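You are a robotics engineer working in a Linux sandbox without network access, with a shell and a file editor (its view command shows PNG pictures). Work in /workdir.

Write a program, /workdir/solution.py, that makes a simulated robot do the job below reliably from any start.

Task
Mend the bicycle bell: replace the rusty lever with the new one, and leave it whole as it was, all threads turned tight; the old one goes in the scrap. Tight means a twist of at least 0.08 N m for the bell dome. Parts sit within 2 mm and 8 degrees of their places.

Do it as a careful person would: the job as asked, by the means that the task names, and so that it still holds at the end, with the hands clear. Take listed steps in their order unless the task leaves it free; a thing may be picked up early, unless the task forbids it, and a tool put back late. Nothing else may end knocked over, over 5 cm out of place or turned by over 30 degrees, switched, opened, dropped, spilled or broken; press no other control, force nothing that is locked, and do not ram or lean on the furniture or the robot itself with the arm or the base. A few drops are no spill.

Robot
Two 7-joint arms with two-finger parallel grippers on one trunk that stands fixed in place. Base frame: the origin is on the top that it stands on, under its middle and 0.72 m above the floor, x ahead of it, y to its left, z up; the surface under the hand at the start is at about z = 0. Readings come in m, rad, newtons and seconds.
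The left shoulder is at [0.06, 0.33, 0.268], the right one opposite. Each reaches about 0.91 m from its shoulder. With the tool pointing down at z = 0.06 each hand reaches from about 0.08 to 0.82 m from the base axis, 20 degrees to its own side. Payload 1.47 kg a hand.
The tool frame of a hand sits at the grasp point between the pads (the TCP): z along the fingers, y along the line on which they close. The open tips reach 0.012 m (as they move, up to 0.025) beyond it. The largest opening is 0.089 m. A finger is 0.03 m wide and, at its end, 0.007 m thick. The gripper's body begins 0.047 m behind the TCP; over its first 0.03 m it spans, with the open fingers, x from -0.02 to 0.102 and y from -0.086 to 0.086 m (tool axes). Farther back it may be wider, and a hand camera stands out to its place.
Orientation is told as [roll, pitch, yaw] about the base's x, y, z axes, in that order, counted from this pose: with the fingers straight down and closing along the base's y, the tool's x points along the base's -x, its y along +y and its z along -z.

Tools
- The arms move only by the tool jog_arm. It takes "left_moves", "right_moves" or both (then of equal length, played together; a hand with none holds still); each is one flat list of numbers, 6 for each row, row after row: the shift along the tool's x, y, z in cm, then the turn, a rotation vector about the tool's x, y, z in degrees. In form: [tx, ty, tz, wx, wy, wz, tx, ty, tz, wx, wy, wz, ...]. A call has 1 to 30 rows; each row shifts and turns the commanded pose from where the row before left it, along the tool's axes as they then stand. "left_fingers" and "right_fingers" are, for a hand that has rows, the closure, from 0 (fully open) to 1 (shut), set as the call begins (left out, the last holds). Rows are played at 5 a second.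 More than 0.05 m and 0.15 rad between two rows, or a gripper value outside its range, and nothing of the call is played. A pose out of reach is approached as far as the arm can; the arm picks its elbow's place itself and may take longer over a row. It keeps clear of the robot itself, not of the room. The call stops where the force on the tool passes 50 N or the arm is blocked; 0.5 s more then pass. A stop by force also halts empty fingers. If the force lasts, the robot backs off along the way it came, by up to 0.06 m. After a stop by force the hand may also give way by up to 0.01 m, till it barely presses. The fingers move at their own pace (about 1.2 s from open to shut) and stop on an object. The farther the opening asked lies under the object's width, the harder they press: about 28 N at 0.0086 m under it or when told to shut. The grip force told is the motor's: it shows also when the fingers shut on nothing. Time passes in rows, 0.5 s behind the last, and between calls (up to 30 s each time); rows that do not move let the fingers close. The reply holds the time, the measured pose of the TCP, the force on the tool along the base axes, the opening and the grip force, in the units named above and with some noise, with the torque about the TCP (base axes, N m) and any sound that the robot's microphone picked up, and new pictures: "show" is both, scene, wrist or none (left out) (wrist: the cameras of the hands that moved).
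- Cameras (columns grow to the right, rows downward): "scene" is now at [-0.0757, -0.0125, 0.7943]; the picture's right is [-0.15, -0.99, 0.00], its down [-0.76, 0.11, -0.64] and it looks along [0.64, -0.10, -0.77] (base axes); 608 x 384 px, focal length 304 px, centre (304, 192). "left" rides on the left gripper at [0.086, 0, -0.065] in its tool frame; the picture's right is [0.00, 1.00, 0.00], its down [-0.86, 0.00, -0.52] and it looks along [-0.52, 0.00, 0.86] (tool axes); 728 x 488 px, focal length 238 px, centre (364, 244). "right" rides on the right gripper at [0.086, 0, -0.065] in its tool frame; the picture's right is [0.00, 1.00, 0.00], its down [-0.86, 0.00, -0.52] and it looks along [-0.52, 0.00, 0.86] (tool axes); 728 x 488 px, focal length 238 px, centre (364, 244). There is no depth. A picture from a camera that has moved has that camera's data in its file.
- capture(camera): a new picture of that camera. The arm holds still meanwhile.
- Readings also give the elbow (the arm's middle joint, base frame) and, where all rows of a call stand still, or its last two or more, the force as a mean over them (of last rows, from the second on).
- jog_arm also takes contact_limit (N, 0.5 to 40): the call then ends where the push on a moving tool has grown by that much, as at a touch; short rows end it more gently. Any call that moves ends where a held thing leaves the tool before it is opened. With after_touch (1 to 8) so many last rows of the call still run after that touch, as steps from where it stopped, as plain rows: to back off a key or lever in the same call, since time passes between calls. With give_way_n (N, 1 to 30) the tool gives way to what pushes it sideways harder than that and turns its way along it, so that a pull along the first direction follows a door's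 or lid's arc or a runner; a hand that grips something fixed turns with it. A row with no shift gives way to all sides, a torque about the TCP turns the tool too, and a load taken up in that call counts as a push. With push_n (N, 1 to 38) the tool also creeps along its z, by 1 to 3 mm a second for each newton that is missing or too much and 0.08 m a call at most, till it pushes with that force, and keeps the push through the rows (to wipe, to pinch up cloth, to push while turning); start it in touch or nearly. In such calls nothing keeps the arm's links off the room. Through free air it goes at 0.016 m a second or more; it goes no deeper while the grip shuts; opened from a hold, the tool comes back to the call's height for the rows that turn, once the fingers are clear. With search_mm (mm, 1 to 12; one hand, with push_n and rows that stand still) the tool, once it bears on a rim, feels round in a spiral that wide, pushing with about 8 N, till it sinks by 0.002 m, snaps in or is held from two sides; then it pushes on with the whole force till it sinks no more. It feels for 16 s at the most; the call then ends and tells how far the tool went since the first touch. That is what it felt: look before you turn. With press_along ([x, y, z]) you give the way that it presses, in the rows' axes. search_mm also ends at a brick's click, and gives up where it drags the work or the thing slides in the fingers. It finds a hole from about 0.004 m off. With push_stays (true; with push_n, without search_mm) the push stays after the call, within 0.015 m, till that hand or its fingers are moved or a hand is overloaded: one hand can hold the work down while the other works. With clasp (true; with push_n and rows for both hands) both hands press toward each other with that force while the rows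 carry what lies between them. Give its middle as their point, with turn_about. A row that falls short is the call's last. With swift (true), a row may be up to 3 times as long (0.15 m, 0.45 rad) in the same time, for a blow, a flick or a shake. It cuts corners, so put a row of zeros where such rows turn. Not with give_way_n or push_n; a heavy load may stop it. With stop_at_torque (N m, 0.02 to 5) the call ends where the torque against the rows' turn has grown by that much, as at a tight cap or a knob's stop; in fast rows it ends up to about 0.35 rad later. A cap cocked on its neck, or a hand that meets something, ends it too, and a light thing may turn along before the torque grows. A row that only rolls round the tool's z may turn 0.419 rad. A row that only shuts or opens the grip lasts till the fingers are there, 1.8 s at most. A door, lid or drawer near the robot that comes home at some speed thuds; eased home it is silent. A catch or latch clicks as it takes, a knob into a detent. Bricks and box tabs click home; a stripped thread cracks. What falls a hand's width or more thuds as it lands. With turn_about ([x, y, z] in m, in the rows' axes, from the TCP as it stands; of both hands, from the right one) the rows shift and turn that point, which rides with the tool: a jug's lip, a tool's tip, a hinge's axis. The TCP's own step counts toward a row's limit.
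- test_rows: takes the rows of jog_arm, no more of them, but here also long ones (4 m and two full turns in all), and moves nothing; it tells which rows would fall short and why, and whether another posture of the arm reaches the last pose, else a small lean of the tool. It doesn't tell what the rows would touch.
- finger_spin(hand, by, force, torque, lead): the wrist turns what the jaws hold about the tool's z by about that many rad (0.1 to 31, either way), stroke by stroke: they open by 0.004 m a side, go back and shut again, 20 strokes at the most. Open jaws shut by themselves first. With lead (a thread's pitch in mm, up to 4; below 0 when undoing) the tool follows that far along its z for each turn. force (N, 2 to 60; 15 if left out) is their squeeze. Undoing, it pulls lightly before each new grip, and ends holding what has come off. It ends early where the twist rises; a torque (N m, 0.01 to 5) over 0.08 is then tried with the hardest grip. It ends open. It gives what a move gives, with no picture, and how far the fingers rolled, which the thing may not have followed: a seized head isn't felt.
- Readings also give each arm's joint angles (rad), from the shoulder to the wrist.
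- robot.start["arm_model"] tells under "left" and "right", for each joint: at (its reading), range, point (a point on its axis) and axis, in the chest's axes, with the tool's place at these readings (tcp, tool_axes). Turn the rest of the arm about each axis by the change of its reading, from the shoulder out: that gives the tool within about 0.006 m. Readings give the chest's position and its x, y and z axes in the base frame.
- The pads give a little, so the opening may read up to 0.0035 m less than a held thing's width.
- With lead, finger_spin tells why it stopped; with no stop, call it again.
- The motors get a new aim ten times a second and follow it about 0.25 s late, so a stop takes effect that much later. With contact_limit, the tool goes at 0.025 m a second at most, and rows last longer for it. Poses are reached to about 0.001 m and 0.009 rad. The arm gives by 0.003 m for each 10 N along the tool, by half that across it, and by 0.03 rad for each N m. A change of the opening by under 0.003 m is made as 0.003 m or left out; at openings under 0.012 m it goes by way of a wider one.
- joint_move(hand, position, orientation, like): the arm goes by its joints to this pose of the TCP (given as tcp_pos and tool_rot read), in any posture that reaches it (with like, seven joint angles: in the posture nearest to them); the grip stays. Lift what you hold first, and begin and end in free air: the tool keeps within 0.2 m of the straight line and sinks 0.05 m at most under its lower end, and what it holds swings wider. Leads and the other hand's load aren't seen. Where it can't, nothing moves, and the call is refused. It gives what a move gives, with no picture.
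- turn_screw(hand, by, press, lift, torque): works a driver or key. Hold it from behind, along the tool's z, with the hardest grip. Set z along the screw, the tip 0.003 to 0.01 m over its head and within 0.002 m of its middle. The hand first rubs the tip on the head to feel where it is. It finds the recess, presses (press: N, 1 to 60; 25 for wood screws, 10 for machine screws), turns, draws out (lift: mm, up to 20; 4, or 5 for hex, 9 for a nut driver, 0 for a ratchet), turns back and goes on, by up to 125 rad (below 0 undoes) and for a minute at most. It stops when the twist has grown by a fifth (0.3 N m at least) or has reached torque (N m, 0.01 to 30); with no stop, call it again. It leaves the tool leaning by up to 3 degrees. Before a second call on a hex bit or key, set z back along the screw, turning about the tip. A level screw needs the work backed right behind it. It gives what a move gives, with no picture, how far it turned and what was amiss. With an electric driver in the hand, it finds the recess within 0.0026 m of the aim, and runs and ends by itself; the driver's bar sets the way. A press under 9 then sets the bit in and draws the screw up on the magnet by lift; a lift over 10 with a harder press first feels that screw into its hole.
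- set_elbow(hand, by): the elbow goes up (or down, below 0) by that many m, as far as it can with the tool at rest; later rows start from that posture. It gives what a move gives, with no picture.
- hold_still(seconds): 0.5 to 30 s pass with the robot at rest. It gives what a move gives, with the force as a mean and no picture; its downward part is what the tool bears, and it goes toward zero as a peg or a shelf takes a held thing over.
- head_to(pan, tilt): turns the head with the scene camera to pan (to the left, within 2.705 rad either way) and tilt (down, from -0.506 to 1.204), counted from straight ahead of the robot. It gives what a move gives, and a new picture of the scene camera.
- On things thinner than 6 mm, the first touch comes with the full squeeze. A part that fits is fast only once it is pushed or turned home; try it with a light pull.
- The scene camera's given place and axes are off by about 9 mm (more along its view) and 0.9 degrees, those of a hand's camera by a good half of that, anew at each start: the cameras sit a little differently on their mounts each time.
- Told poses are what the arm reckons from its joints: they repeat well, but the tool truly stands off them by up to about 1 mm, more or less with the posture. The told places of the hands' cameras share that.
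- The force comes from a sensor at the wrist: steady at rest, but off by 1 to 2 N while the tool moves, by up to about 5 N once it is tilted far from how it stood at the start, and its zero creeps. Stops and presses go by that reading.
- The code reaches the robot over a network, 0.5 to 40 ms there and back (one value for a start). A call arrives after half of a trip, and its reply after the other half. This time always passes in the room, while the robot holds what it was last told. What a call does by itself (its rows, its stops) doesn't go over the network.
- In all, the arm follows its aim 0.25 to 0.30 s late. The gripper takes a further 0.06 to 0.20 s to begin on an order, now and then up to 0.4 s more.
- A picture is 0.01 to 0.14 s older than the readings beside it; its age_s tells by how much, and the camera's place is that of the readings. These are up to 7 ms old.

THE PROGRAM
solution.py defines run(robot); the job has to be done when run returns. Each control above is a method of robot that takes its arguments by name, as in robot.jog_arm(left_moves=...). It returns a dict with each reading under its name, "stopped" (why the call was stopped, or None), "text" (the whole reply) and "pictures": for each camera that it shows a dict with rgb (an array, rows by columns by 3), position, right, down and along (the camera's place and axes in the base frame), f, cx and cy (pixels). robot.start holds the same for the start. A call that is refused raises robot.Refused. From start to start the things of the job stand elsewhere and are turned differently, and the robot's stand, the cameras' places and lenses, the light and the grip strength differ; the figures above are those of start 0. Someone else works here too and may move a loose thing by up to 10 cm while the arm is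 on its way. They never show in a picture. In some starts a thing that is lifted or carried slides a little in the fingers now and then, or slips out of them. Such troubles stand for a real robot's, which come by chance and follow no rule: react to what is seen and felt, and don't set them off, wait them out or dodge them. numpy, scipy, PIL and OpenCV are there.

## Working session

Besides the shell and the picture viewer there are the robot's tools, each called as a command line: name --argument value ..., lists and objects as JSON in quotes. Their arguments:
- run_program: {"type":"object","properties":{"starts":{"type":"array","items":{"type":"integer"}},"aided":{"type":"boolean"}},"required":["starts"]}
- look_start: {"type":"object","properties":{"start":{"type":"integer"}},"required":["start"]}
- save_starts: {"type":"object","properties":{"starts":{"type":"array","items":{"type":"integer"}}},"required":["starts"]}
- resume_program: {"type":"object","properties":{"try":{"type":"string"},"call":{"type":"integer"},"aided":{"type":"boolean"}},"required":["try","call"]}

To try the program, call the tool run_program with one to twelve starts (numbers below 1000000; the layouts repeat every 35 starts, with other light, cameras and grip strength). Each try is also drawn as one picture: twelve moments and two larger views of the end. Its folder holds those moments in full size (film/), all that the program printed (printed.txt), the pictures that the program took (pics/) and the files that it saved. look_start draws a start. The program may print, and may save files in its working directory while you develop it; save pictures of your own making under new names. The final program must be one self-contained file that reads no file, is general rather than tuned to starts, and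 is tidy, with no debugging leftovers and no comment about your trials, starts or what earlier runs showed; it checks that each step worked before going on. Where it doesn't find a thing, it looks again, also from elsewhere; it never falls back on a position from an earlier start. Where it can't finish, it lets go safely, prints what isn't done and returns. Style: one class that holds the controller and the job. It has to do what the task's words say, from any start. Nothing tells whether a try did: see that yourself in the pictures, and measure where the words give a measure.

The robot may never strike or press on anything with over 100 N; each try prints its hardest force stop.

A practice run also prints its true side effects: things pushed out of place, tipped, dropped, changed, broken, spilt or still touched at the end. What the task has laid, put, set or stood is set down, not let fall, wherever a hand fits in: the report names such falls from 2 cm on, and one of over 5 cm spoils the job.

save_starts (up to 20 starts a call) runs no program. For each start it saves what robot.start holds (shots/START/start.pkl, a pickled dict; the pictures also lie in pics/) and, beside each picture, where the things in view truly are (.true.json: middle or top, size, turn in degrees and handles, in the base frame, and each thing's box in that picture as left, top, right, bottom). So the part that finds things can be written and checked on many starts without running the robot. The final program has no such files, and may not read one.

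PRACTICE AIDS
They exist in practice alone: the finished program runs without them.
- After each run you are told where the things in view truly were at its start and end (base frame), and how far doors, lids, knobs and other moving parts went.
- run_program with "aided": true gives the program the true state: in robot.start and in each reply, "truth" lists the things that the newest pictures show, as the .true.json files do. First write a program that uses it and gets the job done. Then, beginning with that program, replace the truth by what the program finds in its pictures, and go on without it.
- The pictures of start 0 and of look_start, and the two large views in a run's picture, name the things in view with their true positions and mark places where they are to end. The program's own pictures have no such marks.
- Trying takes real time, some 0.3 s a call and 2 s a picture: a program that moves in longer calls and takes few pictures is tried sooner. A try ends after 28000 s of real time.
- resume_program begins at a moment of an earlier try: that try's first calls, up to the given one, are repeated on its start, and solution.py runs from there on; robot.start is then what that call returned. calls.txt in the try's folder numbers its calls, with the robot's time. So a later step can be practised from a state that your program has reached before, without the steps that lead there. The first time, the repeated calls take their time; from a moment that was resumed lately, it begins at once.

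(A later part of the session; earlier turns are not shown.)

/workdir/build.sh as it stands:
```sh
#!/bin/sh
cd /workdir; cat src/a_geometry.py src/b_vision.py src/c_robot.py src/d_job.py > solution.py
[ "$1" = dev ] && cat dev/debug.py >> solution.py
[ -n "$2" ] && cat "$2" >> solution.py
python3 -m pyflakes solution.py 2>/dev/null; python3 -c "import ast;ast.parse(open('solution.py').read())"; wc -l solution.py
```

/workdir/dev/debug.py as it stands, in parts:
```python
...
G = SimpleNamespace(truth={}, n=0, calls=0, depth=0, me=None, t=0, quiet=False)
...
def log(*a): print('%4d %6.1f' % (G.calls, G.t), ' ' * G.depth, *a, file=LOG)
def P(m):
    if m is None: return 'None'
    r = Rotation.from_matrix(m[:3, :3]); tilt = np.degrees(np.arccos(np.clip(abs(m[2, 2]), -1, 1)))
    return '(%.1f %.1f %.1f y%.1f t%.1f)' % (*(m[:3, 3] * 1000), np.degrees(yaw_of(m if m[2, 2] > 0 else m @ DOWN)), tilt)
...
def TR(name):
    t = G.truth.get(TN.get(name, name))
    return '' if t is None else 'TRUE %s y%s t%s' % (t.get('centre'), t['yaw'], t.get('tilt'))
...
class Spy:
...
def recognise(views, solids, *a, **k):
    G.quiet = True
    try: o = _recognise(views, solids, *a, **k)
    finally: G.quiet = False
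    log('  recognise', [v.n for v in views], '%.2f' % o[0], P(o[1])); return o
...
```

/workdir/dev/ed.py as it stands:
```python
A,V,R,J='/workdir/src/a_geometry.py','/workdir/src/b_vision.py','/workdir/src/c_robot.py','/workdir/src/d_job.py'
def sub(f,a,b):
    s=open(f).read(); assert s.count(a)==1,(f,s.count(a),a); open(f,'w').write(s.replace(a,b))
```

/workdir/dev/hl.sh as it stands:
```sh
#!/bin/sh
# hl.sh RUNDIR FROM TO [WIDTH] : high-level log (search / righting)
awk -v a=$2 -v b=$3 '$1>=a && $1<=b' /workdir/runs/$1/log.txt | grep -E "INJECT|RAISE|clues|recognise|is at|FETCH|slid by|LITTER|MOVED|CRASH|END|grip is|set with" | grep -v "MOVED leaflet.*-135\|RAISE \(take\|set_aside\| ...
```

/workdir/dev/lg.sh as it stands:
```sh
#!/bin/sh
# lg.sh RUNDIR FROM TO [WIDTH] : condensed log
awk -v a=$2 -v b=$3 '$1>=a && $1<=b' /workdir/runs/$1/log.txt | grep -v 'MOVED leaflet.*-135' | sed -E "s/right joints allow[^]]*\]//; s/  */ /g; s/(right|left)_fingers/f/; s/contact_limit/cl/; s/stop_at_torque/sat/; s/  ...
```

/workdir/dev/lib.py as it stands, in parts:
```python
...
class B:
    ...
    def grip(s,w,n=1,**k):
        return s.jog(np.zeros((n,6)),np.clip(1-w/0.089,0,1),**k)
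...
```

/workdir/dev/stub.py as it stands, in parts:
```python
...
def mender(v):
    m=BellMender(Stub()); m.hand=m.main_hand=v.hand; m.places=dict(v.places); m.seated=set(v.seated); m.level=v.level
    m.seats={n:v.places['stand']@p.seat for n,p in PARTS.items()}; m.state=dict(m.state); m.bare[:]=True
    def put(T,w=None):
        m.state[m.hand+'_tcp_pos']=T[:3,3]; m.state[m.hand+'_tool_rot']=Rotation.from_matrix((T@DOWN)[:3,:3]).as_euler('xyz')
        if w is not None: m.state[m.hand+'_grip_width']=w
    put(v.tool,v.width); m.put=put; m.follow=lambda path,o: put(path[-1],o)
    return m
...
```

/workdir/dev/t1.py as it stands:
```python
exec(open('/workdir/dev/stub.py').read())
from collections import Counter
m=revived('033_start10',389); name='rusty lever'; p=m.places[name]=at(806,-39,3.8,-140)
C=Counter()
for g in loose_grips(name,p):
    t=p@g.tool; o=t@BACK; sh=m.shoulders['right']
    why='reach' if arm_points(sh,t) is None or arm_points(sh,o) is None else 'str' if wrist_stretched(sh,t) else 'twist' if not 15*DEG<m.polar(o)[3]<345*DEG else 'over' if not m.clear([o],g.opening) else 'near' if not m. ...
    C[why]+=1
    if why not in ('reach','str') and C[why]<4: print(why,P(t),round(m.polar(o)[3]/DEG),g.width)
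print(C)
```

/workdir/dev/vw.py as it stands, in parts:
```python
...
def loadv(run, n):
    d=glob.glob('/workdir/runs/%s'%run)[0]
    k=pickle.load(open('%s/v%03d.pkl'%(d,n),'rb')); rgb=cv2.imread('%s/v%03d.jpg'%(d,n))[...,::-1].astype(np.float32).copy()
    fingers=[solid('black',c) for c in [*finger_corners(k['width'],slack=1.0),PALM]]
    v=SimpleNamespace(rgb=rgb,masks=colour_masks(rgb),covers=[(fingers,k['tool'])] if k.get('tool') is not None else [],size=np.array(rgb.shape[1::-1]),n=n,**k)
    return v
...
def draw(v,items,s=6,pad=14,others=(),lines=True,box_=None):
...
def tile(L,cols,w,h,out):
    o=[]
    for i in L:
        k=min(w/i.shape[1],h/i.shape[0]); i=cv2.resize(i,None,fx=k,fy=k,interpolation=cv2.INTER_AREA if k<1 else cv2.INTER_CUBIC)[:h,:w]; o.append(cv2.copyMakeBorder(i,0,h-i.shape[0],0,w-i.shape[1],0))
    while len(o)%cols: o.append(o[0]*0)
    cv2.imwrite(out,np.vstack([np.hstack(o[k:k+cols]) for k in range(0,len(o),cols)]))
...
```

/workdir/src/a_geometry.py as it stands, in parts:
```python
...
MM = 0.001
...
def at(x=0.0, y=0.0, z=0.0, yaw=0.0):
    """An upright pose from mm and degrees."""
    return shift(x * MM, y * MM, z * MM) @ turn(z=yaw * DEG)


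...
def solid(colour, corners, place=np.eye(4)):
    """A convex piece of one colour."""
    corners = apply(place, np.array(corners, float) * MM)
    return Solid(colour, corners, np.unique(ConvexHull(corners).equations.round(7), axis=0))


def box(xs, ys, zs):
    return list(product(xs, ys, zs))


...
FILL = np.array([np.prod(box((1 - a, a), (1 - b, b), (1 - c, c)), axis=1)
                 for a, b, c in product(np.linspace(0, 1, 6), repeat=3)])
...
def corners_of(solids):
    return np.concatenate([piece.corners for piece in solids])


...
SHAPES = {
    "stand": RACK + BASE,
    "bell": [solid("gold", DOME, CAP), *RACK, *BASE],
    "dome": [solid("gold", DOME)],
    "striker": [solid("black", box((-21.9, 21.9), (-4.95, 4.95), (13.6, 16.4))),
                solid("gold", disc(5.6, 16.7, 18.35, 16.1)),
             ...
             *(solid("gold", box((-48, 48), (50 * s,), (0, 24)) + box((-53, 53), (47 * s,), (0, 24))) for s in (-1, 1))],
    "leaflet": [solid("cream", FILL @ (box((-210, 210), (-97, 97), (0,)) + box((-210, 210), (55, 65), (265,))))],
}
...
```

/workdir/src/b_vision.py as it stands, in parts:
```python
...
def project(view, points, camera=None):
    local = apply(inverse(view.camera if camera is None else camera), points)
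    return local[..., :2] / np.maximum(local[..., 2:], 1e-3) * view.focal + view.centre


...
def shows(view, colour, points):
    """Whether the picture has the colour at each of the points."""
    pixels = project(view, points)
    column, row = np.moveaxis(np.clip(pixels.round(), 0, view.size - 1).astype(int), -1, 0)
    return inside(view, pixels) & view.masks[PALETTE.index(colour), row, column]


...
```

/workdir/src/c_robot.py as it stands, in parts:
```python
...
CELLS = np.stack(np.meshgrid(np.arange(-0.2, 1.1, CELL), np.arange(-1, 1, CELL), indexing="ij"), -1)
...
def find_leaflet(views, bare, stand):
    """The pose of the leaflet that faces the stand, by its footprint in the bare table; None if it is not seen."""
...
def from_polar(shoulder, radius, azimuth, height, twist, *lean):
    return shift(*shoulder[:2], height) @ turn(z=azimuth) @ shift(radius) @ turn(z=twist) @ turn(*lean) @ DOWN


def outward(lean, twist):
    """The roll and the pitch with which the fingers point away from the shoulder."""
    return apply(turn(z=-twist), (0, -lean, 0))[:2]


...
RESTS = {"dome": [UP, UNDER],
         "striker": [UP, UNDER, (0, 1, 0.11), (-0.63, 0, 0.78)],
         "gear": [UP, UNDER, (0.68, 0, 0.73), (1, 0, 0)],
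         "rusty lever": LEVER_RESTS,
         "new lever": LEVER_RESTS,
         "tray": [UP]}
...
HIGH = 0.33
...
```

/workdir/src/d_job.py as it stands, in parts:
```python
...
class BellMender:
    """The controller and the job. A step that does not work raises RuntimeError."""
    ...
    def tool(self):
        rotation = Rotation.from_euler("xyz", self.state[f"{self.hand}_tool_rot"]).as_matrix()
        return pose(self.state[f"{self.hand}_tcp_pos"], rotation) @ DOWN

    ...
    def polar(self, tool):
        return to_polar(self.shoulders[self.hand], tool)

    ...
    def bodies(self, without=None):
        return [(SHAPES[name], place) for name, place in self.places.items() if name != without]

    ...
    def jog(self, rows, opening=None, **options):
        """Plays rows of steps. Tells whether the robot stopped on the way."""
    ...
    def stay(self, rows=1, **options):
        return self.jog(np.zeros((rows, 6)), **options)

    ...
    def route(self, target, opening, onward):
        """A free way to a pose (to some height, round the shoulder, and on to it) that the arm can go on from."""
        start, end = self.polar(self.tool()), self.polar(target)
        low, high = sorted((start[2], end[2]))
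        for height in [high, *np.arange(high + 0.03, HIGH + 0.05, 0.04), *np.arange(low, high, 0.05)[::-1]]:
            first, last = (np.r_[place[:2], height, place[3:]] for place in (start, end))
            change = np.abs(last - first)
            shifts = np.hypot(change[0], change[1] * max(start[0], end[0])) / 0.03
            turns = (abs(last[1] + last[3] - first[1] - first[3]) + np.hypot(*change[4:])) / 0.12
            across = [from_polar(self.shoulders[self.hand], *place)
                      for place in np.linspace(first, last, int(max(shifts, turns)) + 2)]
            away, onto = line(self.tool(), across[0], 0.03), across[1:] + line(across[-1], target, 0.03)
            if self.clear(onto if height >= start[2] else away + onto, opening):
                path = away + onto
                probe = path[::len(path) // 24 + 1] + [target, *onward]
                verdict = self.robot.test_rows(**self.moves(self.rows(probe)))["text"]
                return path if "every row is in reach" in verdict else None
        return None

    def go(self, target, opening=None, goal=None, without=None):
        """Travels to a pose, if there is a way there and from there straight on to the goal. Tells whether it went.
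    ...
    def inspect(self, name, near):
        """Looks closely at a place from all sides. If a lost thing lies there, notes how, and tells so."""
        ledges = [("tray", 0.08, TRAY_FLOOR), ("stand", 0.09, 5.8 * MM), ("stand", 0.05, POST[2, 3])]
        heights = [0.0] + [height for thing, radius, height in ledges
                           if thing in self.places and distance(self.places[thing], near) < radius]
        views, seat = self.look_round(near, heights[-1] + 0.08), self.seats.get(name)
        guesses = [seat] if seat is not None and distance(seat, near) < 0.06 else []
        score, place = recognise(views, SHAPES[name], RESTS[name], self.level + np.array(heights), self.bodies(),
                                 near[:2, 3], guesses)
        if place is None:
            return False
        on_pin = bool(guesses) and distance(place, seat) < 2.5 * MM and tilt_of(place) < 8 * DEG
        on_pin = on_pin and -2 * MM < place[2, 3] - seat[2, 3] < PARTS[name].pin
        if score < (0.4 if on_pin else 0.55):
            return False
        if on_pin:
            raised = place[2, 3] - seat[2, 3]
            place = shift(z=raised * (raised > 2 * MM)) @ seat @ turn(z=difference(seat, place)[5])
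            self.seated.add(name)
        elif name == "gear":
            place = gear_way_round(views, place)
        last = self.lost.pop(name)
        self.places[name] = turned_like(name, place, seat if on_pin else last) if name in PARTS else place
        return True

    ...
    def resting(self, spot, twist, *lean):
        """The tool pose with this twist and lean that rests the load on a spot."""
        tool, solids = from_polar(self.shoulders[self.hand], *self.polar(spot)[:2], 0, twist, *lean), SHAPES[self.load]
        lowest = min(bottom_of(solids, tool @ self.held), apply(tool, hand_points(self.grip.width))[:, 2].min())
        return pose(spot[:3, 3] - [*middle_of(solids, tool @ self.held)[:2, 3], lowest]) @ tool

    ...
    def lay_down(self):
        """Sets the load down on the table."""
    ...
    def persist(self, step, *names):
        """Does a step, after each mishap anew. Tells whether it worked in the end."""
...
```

```bash
cd /workdir; python3 - <<'E'
exec(open('/workdir/dev/ed.py').read())
sub(J,'''        """A free way to a pose (to some height, round the shoulder, and on to it) that the arm can go on from."""
        start, end = self.polar(self.tool()), self.polar(target)
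        low, high = sorted((start[2], end[2]))
        for height in [high, *np.arange(high + 0.03, HIGH + 0.05, 0.04), *np.arange(low, high, 0.05)[::-1]]:
            first, last = (np.r_[place[:2], height, place[3:]] for place in (start, end))
            change = np.abs(last - first)
            shifts = np.hypot(change[0], change[1] * max(start[0], end[0])) / 0.03
            turns = (abs(last[1] + last[3] - first[1] - first[3]) + np.hypot(*change[4:])) / 0.12
            across = [from_polar(self.shoulders[self.hand], *place)
                      for place in np.linspace(first, last, int(max(shifts, turns)) + 2)]
            away,''','''        """A free way to a pose (to some height, round the shoulder, and on to it) that the arm can go on from."""
        start, end = self.polar(self.tool()), self.polar(target)
        low, high = sorted((start[2], end[2]))
        heights = [high, *np.arange(high + 0.03, HIGH + 0.05, 0.04), *np.arange(low, high, 0.05)[::-1]]
        for bow, height in product((0.0, 0.1), heights):
            across = [from_polar(self.shoulders[self.hand], *place) for place in sweep(start, end, height, bow)]
            away,''')
sub(R,'''def outward(lean, twist):''','''def sweep(start, end, height, bow):
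    """Polar poses in small steps at a height from over one to over another, bowed up and toward an easy reach."""
    change = end - start
    shifts = (np.hypot(change[0], change[1] * max(start[0], end[0])) + 4 * bow) / 0.03
    turns = (abs(change[1] + change[3]) + np.hypot(*change[4:])) / 0.12
    places = np.linspace(start, end, int(max(shifts, turns)) + 2)
    arch = np.sin(np.linspace(0, np.pi, len(places)))
    places[:, 0] += arch * np.clip(0.45 - places[:, 0], -bow, bow)
    places[:, 2] = height + 0.7 * bow * arch
    return places


def outward(lean, twist):''')
sub(J,'''        if score < (0.4 if on_pin else 0.55):''','''        if score < (0.4 if on_pin else 0.6 if len(views) > 1 else 0.8):''')
sub(A,'''[solid("cream", FILL @ (box((-210, 210), (-97, 97), (0,)) + box((-210, 210), (55, 65), (265,))))]''','''[solid("cream", FILL @ (box((-210, 210), (-97, 97), (4,)) + box((-210, 210), (55, 65), (265,))))]''')
E
python3 dev/t1.py | tail -4; cat > dev/t2.py <<'E'
exec(open('/workdir/dev/stub.py').read())
for run in ('033_start10','033_start3','033_start6','033_start7'):
    V=[loadv(run,n) for n in range(4)]; w=loadv(run,10)
    for v in V: v.camera=v.carrier@w.mount
    bare=np.any([shows(v,'table',np.dstack([CELLS,np.zeros(CELLS.shape[:2])])) for v in V],0)
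    print(run,P(find_leaflet(V,bare,w.places['stand'])),P(w.places['leaflet']),w.truth['leaflet']['centre'])
E
python3 dev/t2.py
```

```text
twist (786.5 -50.2 33.5 y10.0 t42.0) 348 0.025285671025129255
route (801.1 -53.8 33.9 y50.0 t30.0) 30 0.03039476076031236
ok (801.1 -53.8 33.9 y-130.0 t30.0) 210 0.03039476076031236
Counter({'reach': 263, 'near': 9, 'str': 4, 'ok': 3, 'twist': 2, 'route': 1})
033_start10 (637.3 236.7 -0.2 y-6.8 t0.0) (635.8 241.2 0.3 y-6.7 t0.0) [0.638, 0.235, 0.133]
033_start3 (573.7 -302.0 -0.5 y-81.6 t0.0) (576.3 -298.8 -0.4 y-81.7 t0.0) [0.573, -0.303, 0.133]
033_start6 (366.0 443.1 -0.4 y55.5 t0.0) (367.3 449.6 0.1 y55.7 t0.0) [0.368, 0.444, 0.133]
033_start7 (643.1 254.8 -0.2 y7.8 t0.0) (642.9 258.0 -0.1 y7.8 t0.0) [0.644, 0.253, 0.133]
```

```bash
cd /workdir; cat > dev/x_right.py <<'E'

def run(robot):
    m = BellMender(Spy(robot)); rng = np.random.default_rng(int(robot.start['pictures']['scene']['rgb'].astype('int64').sum()) + SEED)
    try:
        m.persist(m.survey, 'tray', 'new lever')
        for n in ('dome', 'striker', 'gear'): m.persist(m.set_aside, n)
        for name in rng.permutation(NAMES):
            name = str(name); m.persist(m.take, name)
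            for k in range(3):
                if not m.load: break
                for _ in range(20):
                    a = rng.uniform(0, 360); T = m.places['stand'] @ at(yaw=a) @ at(rng.uniform(20, 70), 0, 100)
                    if m.go(m.resting(T, m.polar(m.tool())[3], 0, 0)): break
                log('INJECT', name, P(m.tool() @ m.held)); m.load = None; m.lost[name] = m.tool() @ m.held
                m.jog([[.003 * rng.normal(), .003 * rng.normal(), 0, 0, 0, 0]] * 3, opening=m.grip.opening + .005); m.stay(3)
                c = G.calls; t = TR(name); ok = m.persist(m.take, name); print(c, name, t[5:], ok, G.calls - c)
            if m.load: m.lay_down()
            elif name in m.lost: m.lost.pop(name)
    except Exception as e: log('CRASH', traceback.format_exc()); print('CRASH', repr(e))
SEED, NAMES, CAP_CALLS, ATTEMPTS = 1, ['striker', 'gear', 'new lever', 'dome'], 1500, 4
E
./build.sh dev dev/x_right.py
```

```text
1731 solution.py
```

run_program --starts '[5,4]' --aided true

```text
start 5: the program ran to its end; ended at 1902 s after 1500 calls; force stops 0; side effects: none; picture: runs/034_start5/film.png
truly, at the start (base frame, m): new lever middle [0.559, -0.186, 0.007], turned 148.0 degrees; bell dome middle [0.55, -0.07, 0.084], turned 0.0 degrees; rusty lever middle [0.544, -0.098, 0.073], turned 0.0 degrees; bikebell scrap top [0.81, -0.06, 0.004], turned 0.0 degrees; leaflet middle [0.626, 0.211, 0.133], turned -14.0 degrees
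truly, at the end (base frame, m): new lever middle [0.491, -0.002, 0.005], turned -10.0 degrees; striker middle [0.721, -0.13, 0.009], turned -164.0 degrees; bell dome middle [0.668, 0.162, 0.016], turned -149.0 degrees; rusty lever middle [0.4, -0.08, 0.007], turned 14.0 degrees; bikebell scrap top [0.81, -0.06, 0.004], turned 0.0 degrees; scrap middle [0.81, -0.06, 0.012], turned 0.0 degrees; leaflet middle [0.626, 0.211, 0.133], turned -14.0 degrees
Mishap: the striker slipped out of the fingers.
209 new lever [0.516, -0.019, 0.007] y-83.0 t0 True 39
252 new lever [0.607, -0.018, 0.011] y15.0 t8 True 55
Mishap: the new lever slipped out of the fingers.
311 new lever [0.468, -0.3, 0.011] y173.0 t90 True 117
451 dome [0.604, 0.01, 0.017] y48.0 t156 True 109
564 dome [0.402, 0.058, 0.019] y109.0 t156 True 74
Mishap: the dome was not found.
Mishap: the dome was not found.
Mishap: the dome was not found.
Mishap: the dome was not found.
642 dome [0.668, 0.162, 0.016] y-149.0 t179 False 483
1137 gear [0.698, 0.032, 0.006] y-179.0 t180 True 93
1234 gear [0.508, -0.064, 0.105] y-77.0 t0 True 98
Mishap: the gear slipped out of the fingers.
1337 gear [0.378, -0.22, 0.007] y-83.0 t42 True 139
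Mishap: the striker is not where it was.
CRASH KeyError('too many calls')

start 4: the program ran to its end; ended at 889 s after 1500 calls; force stops 0; side effects: none; picture: runs/034_start4/film.png
truly, at the start (base frame, m): new lever middle [0.282, -0.171, 0.007], turned -70.0 degrees; bell dome middle [0.28, -0.3, 0.084], turned -90.0 degrees; rusty lever middle [0.252, -0.294, 0.073], turned -90.0 degrees; bikebell scrap top [0.29, -0.56, 0.004], turned -90.0 degrees; leaflet middle [0.515, -0.215, 0.133], turned -92.0 degrees; scrap middle [0.29, -0.56, 0.012], turned -90.0 degrees
truly, at the end (base frame, m): 
146 dome [0.394, -0.304, 0.017] y-26.0 t153 True 127
278 dome [0.353, -0.46, 0.017] y19.0 t156 True 95
378 dome [0.185, -0.269, 0.013] y-27.0 t179 True 84
Mishap: neither hand gets at the gear.
Mishap: neither hand gets at the gear.
CRASH KeyError('too many calls')
```

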